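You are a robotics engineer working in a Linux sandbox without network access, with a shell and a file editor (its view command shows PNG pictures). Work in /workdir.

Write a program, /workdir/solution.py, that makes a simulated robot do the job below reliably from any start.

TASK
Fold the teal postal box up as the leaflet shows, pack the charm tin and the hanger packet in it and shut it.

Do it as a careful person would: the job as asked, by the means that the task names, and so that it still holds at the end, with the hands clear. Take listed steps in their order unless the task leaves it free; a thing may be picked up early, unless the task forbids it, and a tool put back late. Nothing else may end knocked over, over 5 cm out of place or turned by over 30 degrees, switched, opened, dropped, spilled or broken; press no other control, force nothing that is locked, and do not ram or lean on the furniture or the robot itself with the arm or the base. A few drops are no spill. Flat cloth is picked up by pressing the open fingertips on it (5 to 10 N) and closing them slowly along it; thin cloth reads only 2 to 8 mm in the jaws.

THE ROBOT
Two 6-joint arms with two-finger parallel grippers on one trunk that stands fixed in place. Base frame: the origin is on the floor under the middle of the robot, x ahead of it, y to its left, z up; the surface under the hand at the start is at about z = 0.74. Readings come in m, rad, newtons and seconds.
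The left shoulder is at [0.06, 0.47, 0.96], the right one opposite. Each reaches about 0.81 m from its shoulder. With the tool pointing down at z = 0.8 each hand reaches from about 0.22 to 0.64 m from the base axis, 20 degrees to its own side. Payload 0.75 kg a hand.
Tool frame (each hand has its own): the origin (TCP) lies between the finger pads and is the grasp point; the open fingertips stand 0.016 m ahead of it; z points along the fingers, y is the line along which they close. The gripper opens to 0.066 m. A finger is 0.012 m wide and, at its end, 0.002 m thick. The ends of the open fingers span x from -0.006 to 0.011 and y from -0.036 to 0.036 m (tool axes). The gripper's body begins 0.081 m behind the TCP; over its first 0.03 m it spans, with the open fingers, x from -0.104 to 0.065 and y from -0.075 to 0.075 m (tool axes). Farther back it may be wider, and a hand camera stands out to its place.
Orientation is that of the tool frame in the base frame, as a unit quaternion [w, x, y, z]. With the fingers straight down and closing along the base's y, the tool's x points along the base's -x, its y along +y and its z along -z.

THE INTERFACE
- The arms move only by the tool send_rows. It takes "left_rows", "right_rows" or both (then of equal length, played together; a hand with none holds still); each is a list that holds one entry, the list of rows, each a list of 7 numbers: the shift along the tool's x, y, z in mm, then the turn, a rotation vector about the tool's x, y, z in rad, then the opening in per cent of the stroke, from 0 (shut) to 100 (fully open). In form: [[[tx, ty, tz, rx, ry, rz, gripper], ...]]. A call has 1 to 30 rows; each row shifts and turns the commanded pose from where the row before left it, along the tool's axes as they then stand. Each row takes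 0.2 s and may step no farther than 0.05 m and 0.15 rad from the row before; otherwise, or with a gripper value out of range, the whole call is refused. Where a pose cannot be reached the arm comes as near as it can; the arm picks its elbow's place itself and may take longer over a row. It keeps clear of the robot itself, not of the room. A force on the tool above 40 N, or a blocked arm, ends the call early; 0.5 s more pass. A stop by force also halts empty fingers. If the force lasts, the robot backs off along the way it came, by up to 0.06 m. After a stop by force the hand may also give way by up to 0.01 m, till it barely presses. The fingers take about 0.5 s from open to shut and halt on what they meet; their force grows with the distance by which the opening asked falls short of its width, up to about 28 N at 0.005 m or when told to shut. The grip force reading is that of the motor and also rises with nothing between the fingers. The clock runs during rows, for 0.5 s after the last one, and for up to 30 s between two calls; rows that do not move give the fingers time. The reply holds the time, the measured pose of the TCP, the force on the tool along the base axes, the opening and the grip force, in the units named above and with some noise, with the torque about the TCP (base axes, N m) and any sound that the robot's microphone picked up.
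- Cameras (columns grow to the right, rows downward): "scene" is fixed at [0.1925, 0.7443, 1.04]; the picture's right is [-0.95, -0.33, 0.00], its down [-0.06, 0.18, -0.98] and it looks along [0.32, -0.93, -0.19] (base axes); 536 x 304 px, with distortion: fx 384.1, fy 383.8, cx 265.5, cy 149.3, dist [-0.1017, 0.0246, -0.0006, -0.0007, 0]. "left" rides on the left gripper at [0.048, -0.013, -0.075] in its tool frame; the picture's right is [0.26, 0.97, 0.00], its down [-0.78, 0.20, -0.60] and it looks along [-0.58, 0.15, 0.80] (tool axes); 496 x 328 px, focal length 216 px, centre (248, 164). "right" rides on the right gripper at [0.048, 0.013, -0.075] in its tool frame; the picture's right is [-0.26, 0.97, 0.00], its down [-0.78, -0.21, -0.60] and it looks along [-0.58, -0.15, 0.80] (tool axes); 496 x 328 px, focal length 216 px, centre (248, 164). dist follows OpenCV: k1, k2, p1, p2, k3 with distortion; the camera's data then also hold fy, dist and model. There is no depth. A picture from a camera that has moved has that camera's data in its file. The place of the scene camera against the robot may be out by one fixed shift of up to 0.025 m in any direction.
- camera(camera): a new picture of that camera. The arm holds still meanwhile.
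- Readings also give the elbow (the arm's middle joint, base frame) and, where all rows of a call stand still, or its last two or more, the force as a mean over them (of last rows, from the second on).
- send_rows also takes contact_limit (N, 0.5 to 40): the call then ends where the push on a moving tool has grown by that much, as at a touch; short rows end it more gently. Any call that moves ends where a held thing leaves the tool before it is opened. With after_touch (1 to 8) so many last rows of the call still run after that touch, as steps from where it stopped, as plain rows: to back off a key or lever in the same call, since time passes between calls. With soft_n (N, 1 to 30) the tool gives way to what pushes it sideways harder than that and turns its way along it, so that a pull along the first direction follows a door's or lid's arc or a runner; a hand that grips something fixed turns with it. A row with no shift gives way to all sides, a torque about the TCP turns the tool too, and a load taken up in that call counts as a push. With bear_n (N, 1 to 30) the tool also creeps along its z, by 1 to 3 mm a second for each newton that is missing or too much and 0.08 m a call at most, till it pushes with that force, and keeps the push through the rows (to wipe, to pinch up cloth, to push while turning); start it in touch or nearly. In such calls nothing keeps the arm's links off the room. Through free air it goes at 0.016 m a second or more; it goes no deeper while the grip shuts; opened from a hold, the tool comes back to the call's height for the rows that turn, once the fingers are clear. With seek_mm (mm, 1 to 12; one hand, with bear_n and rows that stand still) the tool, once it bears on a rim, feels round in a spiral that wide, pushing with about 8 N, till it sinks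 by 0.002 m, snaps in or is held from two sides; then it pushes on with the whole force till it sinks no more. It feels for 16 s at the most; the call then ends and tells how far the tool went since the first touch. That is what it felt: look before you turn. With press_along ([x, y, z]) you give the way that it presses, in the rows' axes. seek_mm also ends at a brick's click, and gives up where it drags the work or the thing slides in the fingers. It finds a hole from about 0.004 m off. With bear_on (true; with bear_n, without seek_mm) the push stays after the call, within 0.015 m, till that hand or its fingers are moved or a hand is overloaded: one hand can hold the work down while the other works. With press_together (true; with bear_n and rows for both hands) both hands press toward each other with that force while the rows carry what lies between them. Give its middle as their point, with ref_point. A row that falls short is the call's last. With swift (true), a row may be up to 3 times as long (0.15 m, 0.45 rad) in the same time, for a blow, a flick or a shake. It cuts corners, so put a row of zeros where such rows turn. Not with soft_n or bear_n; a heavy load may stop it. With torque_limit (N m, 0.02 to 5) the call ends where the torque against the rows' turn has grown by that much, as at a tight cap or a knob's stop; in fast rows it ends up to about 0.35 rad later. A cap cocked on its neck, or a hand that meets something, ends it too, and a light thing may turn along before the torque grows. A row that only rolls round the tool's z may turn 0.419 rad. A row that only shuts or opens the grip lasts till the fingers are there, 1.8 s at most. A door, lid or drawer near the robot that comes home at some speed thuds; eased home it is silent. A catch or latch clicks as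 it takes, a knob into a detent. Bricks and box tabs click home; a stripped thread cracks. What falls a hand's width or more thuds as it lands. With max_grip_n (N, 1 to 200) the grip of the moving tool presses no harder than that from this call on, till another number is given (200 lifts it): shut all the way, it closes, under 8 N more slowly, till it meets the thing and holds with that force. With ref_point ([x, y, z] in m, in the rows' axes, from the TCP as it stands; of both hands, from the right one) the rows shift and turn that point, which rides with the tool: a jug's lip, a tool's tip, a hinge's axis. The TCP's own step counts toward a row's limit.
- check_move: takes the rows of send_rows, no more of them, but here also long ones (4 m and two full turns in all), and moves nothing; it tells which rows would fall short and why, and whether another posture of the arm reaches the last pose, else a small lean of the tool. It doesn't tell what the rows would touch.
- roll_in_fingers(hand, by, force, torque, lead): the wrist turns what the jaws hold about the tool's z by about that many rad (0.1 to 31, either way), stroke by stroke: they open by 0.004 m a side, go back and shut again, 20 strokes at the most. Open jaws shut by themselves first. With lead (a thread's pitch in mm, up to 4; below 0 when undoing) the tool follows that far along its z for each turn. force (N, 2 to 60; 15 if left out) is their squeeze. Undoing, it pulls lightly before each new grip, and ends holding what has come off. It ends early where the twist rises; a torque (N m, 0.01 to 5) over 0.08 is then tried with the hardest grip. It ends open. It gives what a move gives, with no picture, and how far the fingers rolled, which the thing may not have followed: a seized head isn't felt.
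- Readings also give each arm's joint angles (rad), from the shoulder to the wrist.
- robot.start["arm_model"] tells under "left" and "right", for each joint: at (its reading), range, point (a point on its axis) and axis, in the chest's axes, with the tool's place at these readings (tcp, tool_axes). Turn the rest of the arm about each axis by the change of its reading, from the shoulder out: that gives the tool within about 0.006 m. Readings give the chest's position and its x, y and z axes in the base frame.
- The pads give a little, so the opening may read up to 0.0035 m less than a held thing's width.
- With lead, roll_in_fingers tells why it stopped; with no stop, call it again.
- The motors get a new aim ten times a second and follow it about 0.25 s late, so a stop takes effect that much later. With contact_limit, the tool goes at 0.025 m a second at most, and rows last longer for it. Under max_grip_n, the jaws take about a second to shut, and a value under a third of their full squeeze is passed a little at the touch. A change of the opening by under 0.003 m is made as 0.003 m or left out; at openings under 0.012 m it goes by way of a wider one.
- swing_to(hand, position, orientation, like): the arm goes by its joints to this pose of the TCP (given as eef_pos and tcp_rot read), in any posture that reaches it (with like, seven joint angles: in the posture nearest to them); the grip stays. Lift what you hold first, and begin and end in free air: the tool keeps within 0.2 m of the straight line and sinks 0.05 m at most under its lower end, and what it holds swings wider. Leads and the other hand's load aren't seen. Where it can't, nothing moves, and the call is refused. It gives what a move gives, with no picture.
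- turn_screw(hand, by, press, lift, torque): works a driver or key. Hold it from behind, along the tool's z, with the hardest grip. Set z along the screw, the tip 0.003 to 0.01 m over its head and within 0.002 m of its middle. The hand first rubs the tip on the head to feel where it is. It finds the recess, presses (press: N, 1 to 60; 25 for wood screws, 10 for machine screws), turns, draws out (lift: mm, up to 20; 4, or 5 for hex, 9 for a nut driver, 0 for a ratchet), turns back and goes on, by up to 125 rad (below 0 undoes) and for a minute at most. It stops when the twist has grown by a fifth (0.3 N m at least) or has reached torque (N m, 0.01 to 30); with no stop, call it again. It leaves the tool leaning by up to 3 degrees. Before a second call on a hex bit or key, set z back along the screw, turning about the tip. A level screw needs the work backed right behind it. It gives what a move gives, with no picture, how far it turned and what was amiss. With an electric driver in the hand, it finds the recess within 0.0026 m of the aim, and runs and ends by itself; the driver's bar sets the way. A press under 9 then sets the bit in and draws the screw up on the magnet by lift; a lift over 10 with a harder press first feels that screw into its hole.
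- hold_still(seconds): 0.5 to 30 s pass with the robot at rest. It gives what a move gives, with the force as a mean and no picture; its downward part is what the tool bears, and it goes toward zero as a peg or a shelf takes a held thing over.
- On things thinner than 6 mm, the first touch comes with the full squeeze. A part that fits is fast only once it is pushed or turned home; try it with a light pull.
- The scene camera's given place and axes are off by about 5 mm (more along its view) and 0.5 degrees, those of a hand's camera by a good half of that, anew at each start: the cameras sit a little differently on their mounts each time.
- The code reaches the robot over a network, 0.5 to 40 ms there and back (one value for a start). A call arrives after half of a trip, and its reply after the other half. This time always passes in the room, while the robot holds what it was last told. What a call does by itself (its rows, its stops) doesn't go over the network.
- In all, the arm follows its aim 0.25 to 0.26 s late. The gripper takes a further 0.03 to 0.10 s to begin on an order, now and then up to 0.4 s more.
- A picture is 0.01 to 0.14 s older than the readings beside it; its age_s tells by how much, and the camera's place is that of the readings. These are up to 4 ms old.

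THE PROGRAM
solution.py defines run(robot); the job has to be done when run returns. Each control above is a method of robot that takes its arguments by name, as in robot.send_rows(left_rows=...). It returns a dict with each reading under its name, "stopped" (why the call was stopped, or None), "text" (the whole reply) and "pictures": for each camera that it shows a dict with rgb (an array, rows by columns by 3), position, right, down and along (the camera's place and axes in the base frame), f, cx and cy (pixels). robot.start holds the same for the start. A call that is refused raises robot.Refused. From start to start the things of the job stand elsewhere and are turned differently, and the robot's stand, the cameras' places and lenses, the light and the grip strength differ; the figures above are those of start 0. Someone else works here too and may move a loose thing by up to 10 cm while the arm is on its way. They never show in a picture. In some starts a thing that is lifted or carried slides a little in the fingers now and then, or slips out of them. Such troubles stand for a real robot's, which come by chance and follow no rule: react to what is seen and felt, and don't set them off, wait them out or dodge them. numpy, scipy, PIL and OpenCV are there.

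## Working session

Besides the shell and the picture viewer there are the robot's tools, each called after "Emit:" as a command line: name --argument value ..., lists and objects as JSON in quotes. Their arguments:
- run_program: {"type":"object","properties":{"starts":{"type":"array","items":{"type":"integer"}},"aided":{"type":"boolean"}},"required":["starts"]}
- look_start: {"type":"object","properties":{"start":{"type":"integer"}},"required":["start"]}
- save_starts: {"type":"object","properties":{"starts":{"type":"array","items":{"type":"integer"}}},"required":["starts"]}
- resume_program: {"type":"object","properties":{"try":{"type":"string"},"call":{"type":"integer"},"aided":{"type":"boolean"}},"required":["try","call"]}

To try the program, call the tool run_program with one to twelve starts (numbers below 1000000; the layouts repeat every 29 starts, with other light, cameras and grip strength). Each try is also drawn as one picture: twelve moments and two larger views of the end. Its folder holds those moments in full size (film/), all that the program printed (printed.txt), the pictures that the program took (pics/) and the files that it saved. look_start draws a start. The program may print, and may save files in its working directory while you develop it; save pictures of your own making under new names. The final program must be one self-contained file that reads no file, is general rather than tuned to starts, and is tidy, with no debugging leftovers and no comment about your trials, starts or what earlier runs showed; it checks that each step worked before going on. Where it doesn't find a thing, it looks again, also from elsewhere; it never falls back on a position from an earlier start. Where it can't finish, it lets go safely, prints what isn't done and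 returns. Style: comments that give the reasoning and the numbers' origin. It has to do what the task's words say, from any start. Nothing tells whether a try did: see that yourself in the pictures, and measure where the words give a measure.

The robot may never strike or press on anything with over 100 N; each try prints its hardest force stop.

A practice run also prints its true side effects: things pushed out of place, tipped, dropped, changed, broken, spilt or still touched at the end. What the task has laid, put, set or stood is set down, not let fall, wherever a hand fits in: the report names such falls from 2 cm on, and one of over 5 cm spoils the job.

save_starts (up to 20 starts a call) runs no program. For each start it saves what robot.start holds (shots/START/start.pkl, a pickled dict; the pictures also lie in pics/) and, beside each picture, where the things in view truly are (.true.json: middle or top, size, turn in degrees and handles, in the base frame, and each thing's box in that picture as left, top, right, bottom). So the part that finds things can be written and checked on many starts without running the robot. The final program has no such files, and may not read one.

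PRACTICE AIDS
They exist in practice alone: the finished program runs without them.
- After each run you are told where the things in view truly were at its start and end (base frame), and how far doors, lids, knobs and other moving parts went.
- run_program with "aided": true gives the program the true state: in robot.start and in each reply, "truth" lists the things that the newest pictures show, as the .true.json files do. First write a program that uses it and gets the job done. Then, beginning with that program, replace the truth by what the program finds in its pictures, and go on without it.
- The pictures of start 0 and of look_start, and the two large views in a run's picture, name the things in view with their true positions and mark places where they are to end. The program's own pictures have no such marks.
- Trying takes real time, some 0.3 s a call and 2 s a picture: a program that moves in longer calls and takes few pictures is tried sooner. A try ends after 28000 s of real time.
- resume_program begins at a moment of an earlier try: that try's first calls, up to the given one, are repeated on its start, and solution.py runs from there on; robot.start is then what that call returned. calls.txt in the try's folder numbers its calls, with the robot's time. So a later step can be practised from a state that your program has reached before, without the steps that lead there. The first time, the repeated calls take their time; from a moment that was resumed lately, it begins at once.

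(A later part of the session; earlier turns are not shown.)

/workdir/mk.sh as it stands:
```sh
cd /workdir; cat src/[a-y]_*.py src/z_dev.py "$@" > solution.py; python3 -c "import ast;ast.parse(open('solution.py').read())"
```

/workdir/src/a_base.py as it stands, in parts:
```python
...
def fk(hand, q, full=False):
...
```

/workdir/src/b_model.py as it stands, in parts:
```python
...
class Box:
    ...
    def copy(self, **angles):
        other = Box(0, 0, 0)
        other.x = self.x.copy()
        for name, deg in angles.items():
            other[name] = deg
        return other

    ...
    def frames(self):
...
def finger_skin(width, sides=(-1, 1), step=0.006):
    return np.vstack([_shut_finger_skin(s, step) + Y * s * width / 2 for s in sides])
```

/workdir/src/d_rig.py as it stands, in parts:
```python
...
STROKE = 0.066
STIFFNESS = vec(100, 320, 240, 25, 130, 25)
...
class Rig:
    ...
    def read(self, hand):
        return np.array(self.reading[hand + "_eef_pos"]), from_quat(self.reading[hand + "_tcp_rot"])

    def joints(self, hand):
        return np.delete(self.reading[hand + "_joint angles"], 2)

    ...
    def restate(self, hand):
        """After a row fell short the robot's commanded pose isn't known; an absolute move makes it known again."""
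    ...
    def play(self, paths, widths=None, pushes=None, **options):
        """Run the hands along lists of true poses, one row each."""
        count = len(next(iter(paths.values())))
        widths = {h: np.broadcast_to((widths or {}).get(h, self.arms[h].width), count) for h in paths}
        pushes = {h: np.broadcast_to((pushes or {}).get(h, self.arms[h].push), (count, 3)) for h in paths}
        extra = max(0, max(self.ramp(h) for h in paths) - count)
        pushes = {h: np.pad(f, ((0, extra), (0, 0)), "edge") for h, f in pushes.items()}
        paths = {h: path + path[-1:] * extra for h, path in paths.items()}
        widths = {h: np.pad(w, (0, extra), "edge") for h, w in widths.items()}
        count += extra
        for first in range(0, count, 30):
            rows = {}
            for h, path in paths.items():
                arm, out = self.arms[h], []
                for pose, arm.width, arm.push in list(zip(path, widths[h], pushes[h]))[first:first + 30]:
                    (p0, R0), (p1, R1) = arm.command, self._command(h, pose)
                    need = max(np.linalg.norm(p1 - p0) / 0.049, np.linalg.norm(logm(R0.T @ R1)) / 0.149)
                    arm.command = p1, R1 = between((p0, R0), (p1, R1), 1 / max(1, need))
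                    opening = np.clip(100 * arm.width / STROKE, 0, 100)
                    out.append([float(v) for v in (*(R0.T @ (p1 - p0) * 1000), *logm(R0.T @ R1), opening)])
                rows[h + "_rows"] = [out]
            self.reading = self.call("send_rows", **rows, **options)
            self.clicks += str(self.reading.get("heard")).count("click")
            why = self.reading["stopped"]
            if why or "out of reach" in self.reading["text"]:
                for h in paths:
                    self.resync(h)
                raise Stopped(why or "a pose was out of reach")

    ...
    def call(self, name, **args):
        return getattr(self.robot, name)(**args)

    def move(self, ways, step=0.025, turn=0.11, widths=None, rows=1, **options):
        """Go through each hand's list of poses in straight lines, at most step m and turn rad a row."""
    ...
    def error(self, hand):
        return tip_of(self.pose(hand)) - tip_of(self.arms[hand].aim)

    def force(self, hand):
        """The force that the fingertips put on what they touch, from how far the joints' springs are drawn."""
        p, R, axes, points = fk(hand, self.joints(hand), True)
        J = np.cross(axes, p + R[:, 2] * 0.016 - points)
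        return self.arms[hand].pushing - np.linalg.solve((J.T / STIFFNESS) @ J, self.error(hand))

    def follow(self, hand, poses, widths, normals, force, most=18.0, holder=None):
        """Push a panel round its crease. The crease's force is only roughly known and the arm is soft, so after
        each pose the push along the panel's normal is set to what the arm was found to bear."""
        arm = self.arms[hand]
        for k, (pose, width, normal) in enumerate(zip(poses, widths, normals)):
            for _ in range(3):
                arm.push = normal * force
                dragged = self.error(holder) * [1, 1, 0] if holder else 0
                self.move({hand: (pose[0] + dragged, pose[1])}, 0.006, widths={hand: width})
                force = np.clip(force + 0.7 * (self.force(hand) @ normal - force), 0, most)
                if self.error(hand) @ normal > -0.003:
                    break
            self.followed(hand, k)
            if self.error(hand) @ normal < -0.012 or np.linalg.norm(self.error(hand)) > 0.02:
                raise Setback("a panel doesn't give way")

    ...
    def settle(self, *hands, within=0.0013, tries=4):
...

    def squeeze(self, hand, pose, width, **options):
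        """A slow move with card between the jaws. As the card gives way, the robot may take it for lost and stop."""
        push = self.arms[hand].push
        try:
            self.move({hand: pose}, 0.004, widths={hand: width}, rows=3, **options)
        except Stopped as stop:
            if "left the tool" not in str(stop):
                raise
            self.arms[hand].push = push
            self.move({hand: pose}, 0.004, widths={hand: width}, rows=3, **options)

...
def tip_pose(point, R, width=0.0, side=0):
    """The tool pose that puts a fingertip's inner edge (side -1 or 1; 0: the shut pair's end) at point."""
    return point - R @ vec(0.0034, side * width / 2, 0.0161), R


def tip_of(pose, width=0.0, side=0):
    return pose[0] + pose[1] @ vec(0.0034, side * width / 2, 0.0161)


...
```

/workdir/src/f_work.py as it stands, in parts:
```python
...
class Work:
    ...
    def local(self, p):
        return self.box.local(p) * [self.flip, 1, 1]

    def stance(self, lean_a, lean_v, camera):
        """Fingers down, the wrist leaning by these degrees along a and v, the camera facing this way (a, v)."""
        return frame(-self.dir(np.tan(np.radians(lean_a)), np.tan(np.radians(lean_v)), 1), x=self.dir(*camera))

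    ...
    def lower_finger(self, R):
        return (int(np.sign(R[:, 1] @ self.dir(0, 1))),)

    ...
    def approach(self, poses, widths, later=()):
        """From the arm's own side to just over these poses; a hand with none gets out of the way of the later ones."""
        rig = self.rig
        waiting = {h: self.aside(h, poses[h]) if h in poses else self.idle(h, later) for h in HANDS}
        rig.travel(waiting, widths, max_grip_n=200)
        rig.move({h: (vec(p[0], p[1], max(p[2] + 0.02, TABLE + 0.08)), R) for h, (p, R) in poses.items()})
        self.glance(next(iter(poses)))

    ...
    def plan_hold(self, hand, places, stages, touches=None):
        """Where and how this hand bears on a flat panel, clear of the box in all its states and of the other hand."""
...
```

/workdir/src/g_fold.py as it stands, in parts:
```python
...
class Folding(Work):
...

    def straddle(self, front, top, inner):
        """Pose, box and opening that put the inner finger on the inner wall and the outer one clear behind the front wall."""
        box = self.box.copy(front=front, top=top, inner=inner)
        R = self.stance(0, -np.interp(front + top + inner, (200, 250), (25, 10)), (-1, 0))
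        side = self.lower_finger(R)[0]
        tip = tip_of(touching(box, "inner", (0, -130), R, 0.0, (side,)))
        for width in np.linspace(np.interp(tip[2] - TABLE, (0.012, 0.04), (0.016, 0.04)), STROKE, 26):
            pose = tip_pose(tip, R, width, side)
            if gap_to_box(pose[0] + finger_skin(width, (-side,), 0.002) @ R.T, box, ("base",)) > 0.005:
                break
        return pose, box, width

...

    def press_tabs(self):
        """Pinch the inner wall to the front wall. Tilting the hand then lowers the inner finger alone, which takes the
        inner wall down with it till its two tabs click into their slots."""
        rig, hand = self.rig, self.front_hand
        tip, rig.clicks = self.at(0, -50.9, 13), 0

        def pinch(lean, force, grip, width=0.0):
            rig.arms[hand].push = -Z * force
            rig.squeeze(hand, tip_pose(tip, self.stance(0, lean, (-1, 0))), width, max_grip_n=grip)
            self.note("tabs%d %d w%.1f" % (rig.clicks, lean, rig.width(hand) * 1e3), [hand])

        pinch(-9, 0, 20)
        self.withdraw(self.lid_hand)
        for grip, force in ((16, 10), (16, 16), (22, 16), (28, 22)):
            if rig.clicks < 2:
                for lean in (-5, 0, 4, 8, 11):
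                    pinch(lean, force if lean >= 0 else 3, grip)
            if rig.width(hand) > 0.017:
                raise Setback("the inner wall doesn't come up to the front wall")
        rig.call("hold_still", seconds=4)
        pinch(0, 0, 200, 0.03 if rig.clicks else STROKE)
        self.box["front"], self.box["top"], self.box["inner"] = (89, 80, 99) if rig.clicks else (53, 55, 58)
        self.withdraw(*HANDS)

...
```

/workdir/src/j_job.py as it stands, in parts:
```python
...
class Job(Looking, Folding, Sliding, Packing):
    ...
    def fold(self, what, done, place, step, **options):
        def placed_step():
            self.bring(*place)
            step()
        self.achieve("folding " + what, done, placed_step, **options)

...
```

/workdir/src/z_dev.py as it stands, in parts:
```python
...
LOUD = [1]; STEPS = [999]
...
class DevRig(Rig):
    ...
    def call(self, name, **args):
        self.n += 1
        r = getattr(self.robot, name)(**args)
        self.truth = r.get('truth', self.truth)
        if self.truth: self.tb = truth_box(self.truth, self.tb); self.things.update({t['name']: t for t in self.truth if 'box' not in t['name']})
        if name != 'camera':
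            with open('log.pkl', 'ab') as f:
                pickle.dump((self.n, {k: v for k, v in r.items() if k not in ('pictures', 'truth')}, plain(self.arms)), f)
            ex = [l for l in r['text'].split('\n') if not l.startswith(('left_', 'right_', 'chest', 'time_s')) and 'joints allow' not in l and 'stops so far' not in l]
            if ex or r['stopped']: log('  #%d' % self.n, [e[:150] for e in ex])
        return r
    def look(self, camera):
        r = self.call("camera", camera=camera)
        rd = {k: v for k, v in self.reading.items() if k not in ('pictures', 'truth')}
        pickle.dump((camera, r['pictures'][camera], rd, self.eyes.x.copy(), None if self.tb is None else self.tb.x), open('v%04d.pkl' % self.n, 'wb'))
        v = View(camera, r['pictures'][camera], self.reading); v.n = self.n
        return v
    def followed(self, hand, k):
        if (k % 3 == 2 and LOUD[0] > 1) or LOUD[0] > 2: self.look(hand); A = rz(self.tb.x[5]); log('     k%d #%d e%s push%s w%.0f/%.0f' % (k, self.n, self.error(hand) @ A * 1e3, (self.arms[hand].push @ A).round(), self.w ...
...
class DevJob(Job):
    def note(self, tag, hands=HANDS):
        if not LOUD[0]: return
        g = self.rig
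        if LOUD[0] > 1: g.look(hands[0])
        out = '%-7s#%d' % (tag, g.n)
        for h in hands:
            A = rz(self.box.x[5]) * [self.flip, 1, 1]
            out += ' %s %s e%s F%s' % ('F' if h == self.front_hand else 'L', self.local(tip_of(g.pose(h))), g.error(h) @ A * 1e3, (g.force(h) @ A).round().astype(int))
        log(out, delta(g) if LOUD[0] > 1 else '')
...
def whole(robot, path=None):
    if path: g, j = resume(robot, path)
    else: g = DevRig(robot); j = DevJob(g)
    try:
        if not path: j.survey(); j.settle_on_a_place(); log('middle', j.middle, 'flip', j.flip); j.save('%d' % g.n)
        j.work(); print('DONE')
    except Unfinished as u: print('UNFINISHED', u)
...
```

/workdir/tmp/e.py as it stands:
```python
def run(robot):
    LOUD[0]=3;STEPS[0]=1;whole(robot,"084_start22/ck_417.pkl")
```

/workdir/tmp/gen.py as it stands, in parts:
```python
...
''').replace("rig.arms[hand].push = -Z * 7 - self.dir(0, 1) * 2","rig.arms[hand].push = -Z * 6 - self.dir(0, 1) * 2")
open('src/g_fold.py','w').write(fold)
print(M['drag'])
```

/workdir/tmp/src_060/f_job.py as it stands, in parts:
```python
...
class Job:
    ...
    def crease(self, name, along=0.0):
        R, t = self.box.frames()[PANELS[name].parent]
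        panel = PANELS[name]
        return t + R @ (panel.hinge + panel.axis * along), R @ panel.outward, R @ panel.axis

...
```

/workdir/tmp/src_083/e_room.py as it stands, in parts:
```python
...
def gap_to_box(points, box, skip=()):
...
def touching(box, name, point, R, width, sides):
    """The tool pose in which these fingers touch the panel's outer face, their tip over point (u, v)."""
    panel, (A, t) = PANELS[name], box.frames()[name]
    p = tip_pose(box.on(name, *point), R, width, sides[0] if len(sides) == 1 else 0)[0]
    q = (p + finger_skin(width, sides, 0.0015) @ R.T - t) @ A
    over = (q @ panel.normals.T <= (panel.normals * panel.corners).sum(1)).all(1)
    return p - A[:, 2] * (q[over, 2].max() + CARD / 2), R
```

```bash
cd /workdir; python3 - <<'E'
p='src/g_fold.py'; s=open(p).read()
a=s.index('    def straddle('); b=s.index('    def press_tabs(')
s=s[:a]+'''    def straddle(self, front, top, inner, hug=False):
        """Pose, box and opening that put the inner finger on the inner wall. The outer finger stays clear behind the
        front wall or, with hug, holds it upright."""
        box = self.box.copy(front=front, top=top, inner=inner)
        R = self.stance(0, -np.interp(front + top + inner, (185, 220), (25, 10)), (-1, 0))
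        side = self.lower_finger(R)[0]
        tip = tip_of(touching(box, "inner", (0, -127), R, 0.0, (side,)))
        if hug:
            width = (self.local(tip)[1] + 55.6) / 1000
            return tip_pose(tip, R, width, side), box, width - 0.0015
        for width in np.linspace(0.04, STROKE, 14):
            pose = tip_pose(tip, R, width, side)
            if gap_to_box(pose[0] + finger_skin(width, (-side,), 0.002) @ R.T, box, ("base",)) > 0.005:
                break
        return pose, box, width

    def roll_over(self):
        """Roll wall top and inner wall over the ears. Simply pushed over, the wall top would close to 98 degrees and
        the tabs would wedge on the floor. So the front wall is let lean out, and the inner wall is first levered
        down over the ears' rim, which softens its own crease. Then both fingers close the fold."""
        rig, hand, holder = self.rig, self.front_hand, self.lid_hand
        front, top, inner = (self.box[name] for name in ("front", "top", "inner"))
        if top + inner < 35:
            marks = [(front - 12, top, inner), (88, top + 2, inner), (90, 40, 10), (80, 75, 12), (67, 98, 13)]
        else:
            marks = [(front - 5, top - 8, inner - 8), (66, 60, 52)]
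        marks = np.array(marks + [(72, 62, 64), (82, 42, 98)])
        lever = [self.straddle(*(a + (b - a) * s)) for a, b in zip(marks, marks[1:]) for s in (0.33, 0.67, 1)]
        hug = [self.straddle(90, top, inner, True) for top, inner in ((58, 74), (64, 78), (70, 82), (76, 86))]
        hold = self.plan_hold(holder, [(0, 32), (0, 42)], (lever + hug)[::-3])
        (p, R), _, width = self.straddle(*marks[0])
        self.approach({hand: (p + Z * 0.04, R), holder: hold}, {hand: width, holder: 0.0})
        self.hold(holder, hold, 22)
        rig.move({hand: (p, R)}, 0.012)
        rig.settle(hand, tries=2)
        poses, boxes, widths = zip(*lever)
        rig.follow(hand, poses, widths, [box.frames()["inner"][0][:, 2] for box in boxes], 1, 12)
        rig.call("hold_still", seconds=4)
        for (pose, _, width), force in zip(hug, (4, 3, 2, 1)):
            rig.arms[hand].push = -Z * force
            rig.squeeze(hand, pose, width)
            self.note("hug w%.1f/%.1f" % (rig.width(hand) * 1e3, width * 1e3), [hand])
        self.press_tabs()

'''+s[b:]
open(p,'w').write(s)

p='src/d_rig.py'; s=open(p).read()
a=s.index('    def force(self, hand):'); b=s.index('            self.followed(hand, k)')
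s=s[:a]+'''    def give(self, hand):
        """How far the fingertips give way to a newton, by the joints' springs (3 x 3)."""
        p, R, axes, points = fk(hand, self.joints(hand), True)
        J = np.cross(axes, p + R[:, 2] * 0.016 - points)
        return (J.T / STIFFNESS) @ J

    def follow(self, hand, poses, widths, normals, force, most=18.0, holder=None):
        """Push a panel round its crease. The crease's force is only roughly known and the arm is soft, so after
        each pose the push along the panel's normal is changed by what makes up the finger's lag."""
        arm = self.arms[hand]
        for k, (pose, width, normal) in enumerate(zip(poses, widths, normals)):
            for _ in range(3):
                arm.push = normal * force
                dragged = self.error(holder) * [1, 1, 0] if holder else 0
                self.squeeze(hand, (pose[0] + dragged, pose[1]), width, 0.006, 1)
                lag = -self.error(hand) @ normal
                force = np.clip(force + np.clip(0.7 * lag / (normal @ self.give(hand) @ normal), -3, 3), 0, most)
                if lag < 0.003:
                    break
'''+s[b:]
a=s.index('    def squeeze('); b=s.index('    def look(self')
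s=s[:a]+'''    def squeeze(self, hand, pose, width, step=0.004, rows=3, **options):
        """A slow move with card between the jaws. As the card gives way, the robot may take it for lost and stop."""
        push = self.arms[hand].push
        for tries_left in (2, 1, 0):
            try:
                return self.move({hand: pose}, step, widths={hand: width}, rows=rows, **options)
            except Stopped as stop:
                if "left the tool" not in str(stop) or not tries_left:
                    raise
                self.restate(hand)
                self.arms[hand].push = push

'''+s[b:]
s=s.replace('''            self.reading = self.call("send_rows", **rows, **options)
            self.clicks += str(self.reading.get("heard")).count("click")
''','''            self.reading = self.call("send_rows", **rows, **options)
''')
s=s.replace('''        return getattr(self.robot, name)(**args)
''','''        reply = getattr(self.robot, name)(**args)
        self.clicks += str(reply.get("heard")).count("click")
        return reply
''')
open(p,'w').write(s)
p='src/z_dev.py'; s=open(p).read()
s=s.replace("r = getattr(self.robot, name)(**args)","r = Rig.call(self, name, **args)")
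s=s.replace("(g.force(h) @ A).round().astype(int)","((g.arms[h].pushing - np.linalg.solve(g.give(h), g.error(h))) @ A).round().astype(int)")
open(p,'w').write(s)
E
grep -n "\.force(" src/*.py
cat > tmp/rs.sh <<'E'
# usage: sh tmp/rs.sh LOUD STEPS RUN_startS CALL
printf 'def run(robot):\n    LOUD[0]=%s;STEPS[0]=%s;whole(robot,"%s/ck_%s.pkl")\n' $1 $2 $3 $4 > /workdir/tmp/e.py; sh /workdir/mk.sh tmp/e.py
E
sh tmp/rs.sh 3 1 084_start22 417
```

```text
(no output)
```

Emit:
resume_program --try "084_start22" --call 417 --aided true

```text
start 22: the program ran to its end; ended at 770 s after 93 calls; force stops 0; side effects: none; picture: runs/086_start22/film.png
truly, at the start (base frame, m): teal postal box middle [0.414, -0.064, 0.741], turned -114.0 degrees; charm tin middle [0.417, 0.157, 0.748], turned 85.0 degrees; teal postal box inside top [0.415, -0.065, 0.743], turned -114.0 degrees; hanger packet middle [0.432, -0.276, 0.748], turned 74.0 degrees; teal postal box right back ear middle [0.441, -0.181, 0.741], turned to 0.0 degrees (shut 90.0, open 0.0); teal postal box right lid wing middle [0.51, -0.202, 0.741], turned to 0.0 degrees (shut 90.0, open 0.0); teal postal box right side middle [0.374, -0.152, 0.741], turned to 0.0 degrees (shut 90.0, open 0.0); teal postal box left front ear middle [0.385, 0.054, 0.741], turned to -0.0 degrees (shut 90.0, open 0.0); teal postal box back wall middle [0.481, -0.094, 0.741], turned to -0.0 degrees (shut 90.0, open 0.0); teal postal box lid middle [0.543, -0.123, 0.741], turned to -0.0 degrees (shut 90.0, open 0.0); teal postal box right front ear middle [0.306, -0.12, 0.741], turned to -0.0 degrees (shut 90.0, open 0.0); teal postal box inner wall middle [0.305, -0.015, 0.741], turned to 0.0 degrees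 (shut 90.0, open 0.0); teal postal box wall top middle [0.326, -0.024, 0.741], turned to -0.0 degrees (shut 90.0, open 0.0); teal postal box front wall middle [0.347, -0.033, 0.741], turned to -0.0 degrees (shut 90.0, open 0.0); teal postal box left side middle [0.454, 0.024, 0.741], turned to 0.0 degrees (shut 90.0, open 0.0); teal postal box lid flap middle [0.602, -0.149, 0.741], turned to 0.0 degrees (shut 90.0, open 0.0)
truly, at the end (base frame, m): teal postal box middle [0.363, -0.021, 0.741], turned -180.0 degrees; charm tin middle [0.421, 0.221, 0.748], turned 86.0 degrees; teal postal box inside top [0.363, -0.023, 0.743], turned -180.0 degrees; hanger packet middle [0.381, -0.369, 0.748], turned 59.0 degrees; teal postal box inner wall middle [0.363, 0.039, 0.791], turned to 32.8 degrees (shut 90.0, open 0.0); teal postal box wall top middle [0.363, 0.055, 0.776], turned to 57.1 degrees (shut 90.0, open 0.0); teal postal box right front ear middle [0.311, 0.029, 0.76], turned to 89.2 degrees (shut 90.0, open 0.0); teal postal box right side middle [0.287, -0.022, 0.761], turned to 92.0 degrees (shut 90.0, open 0.0); teal postal box front wall middle [0.363, 0.045, 0.757], turned to 52.4 degrees (shut 90.0, open 0.0); teal postal box lid flap middle [0.364, -0.224, 0.768], turned to 0.8 degrees (shut 90.0, open 0.0); teal postal box right lid wing middle [0.278, -0.165, 0.753], turned to 0.1 degrees (shut 90.0, open 0.0); teal postal box right back ear middle [0.31, -0.073, 0.76], turned to 88.8 degrees (shut 90.0, open 0.0); teal postal box left front ear middle [0.414, 0.03, 0.76], turned to 88.4 degrees (shut 90.0, open 0.0); teal postal box lid middle [0.364, -0.162, 0.753], turned to 13.3 degrees (shut 90.0, open 0.0); teal postal box left side middle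 [0.439, -0.021, 0.761], turned to 92.0 degrees (shut 90.0, open 0.0); teal postal box left back ear middle [0.417, -0.072, 0.76], turned to 88.7 degrees (shut 90.0, open 0.0)
truly, parts that move: teal postal box right back ear turns from 90 (shut) to 0 (open) degrees: 0 at the start, 0 to 88.8 on the way, 88.8 at the end; teal postal box right lid wing turns from 90 (shut) to 0 (open) degrees: 0 at the start, 0 to 0.1 on the way, 0.1 at the end; teal postal box right side turns from 90 (shut) to 0 (open) degrees: 0 at the start, 0 to 92.4 on the way, 92 at the end; teal postal box left front ear turns from 90 (shut) to 0 (open) degrees: -0 at the start, -0 to 96.7 on the way, 88.4 at the end; teal postal box back wall turns from 90 (shut) to 0 (open) degrees: -0 at the start, -0 to -0 on the way, 0 at the end; teal postal box lid turns from 90 (shut) to 0 (open) degrees: -0 at the start, -0 to 13.3 on the way, 13.3 at the end; teal postal box right front ear turns from 90 (shut) to 0 (open) degrees: -0 at the start, -0 to 97.6 on the way, 89.2 at the end; teal postal box inner wall turns from 90 (shut) to 0 (open) degrees: 0 at the start, 0 to 59.1 on the way, 32.8 at the end
folding the inner wall: the inner wall doesn't come up to the front wall
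UNFINISHED dev limit
```

```bash
cd /workdir; cut -c1-150 runs/086_*/log.txt
```

```text
== folding the inner wall #417
  chose ((0, 32), 35, 0, 180) 0.006
     k0 #432 e[-0.1  0.   0.7] push[0. 1. 0.] w40/40 (0.362 -0.011 -178) front=52 
     k1 #434 e[-0.4 -1.5  0.5] push[0. 1. 0.] w40/40 front=69 
     k2 #436 e[-0.4 -0.8  0.8] push[ 0.  1. -0.] w40/40 front=86 top=3 
     k3 #438 e[-0.6 -1.7  1.5] push[ 0.  2. -1.] w40/40 front=91 top=4 inner=3 fearL=90 
     k4 #440 e[-0.6 -2.   2. ] push[ 0.  2. -2.] w39/40 top=13 inner=10 
     k5 #443 e[-0.5  0.9  1.3] push[ 0.  5. -6.] w40/40 top=30 inner=13 
     k6 #445 e[-0.2  1.1  3.3] push[ 0.  4. -7.] w40/40 top=36 
     k7 #447 e[ 2.  -1.  -0.1] push[  0.   4. -10.] w44/42 top=48 
     k8 #449 e[ 2.3 -2.7 -2.6] push[  0.   2. -11.] w44/42 front=84 top=74 inner=11 fearL=89 
     k9 #451 e[ 2.2 -3.8 -3.5] push[ 0.  2. -9.] w43/42 front=78 top=88 
     k10 #453 e[ 2.3 -3.  -2.8] push[ 0.  1. -8.] w41/40 front=74 top=95 inner=10 sideL=89 
     k11 #455 e[ 2.4 -0.7  0.1] push[ 0.  0. -6.] w41/40 
     k12 #457 e[ 2.1 -1.2  1.2] push[ 0. -0. -6.] w41/40 top=96 
     k13 #459 e[ 2.3 -1.8  2.6] push[-0. -1. -7.] w41/40 
     k14 #463 e[ 2.  -1.2  4.2] push[ -0.  -3. -10.] w42/40 
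     k15 #467 e[ 1.7 -1.4  6.5] push[ -0.  -5. -11.] w41/40 inner=13 fearR=93 sideL=90 fearL=92 
     k16 #471 e[ 1.7 -0.9  9.3] push[ -0.  -7. -10.] w41/40 front=76 top=94 fearR=96 fearL=95 
     k17 #475 e[ 1.4 -0.1 11.3] push[-0. -8. -9.] w41/40 top=92 inner=18 sideR=91 fearR=98 fearL=97 
hug w27.2/26.6#478 F [ -0.4 -41.8  32. ] e[-0.4 -0.4  7.7] F[  6   9 -17] front=82 top=85 inner=35 sideR=92 sideL=92 fearL=89 
hug w26.7/23.6#480 F [ -0.5 -41.5  31.6] e[-0.5  1.3 11. ] F[  7  11 -20] fearR=96 
hug w21.0/20.0#482 F [ -0.  -42.9  28.8] e[-0.   1.7 11.3] F[  7  10 -19] front=85 top=84 inner=53 fearR=90 
  #483 ['stopped in row 3 (left hand): the held thing left the tool; the commanded pose is now the measured one']
hug w14.5/16.0#486 F [  0.3 -44.   25.2] e[ 0.2  2.7 10.1] F[  5   7 -15] front=88 top=98 inner=59 
tabs0 -9 w14.5#488 F [  0.3 -44.   25.2] e[ 0.3  6.9 12.2] F[  3   3 -13] 
tabs0 -5 w15.0#491 F [  0.1 -43.7  24.4] e[ 0.1  7.2 11.4] F[  2   2 -14] 
tabs0 0 w15.5#493 F [  0.4 -43.7  24. ] e[ 0.4  7.2 11. ] F[  1   0 -20] 
tabs0 4 w16.5#495 F [  0.1 -43.5  23.2] e[ 0.1  7.4 10.2] F[  1  -1 -18] 
tabs0 8 w18.0#497 F [  0.2 -43.6  22.7] e[0.2 7.3 9.7] F[  0  -2 -18] 
tabs0 11 w19.2#499 F [  0.1 -43.7  22.2] e[0.1 7.2 9.2] F[  0  -2 -17] 
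!! folding the inner wall: the inner wall doesn't come up to the front wall
  second look (0.3628 -0.0233 180.1) front=51 top=78 inner=12 lid=13 sideR=95 fearR=83 bearR=90 sideL=96 fearL=83 bearL=91 0.89
  inspect #510 (0.363 -0.021 -180) front=52 top=57 inner=33  | m0.90 [-0.3 -2.5] 0.2 top~78 inner~12 fearR~83 fearL~83
== folding the inner wall #510
!! UNFINISHED dev limit
```

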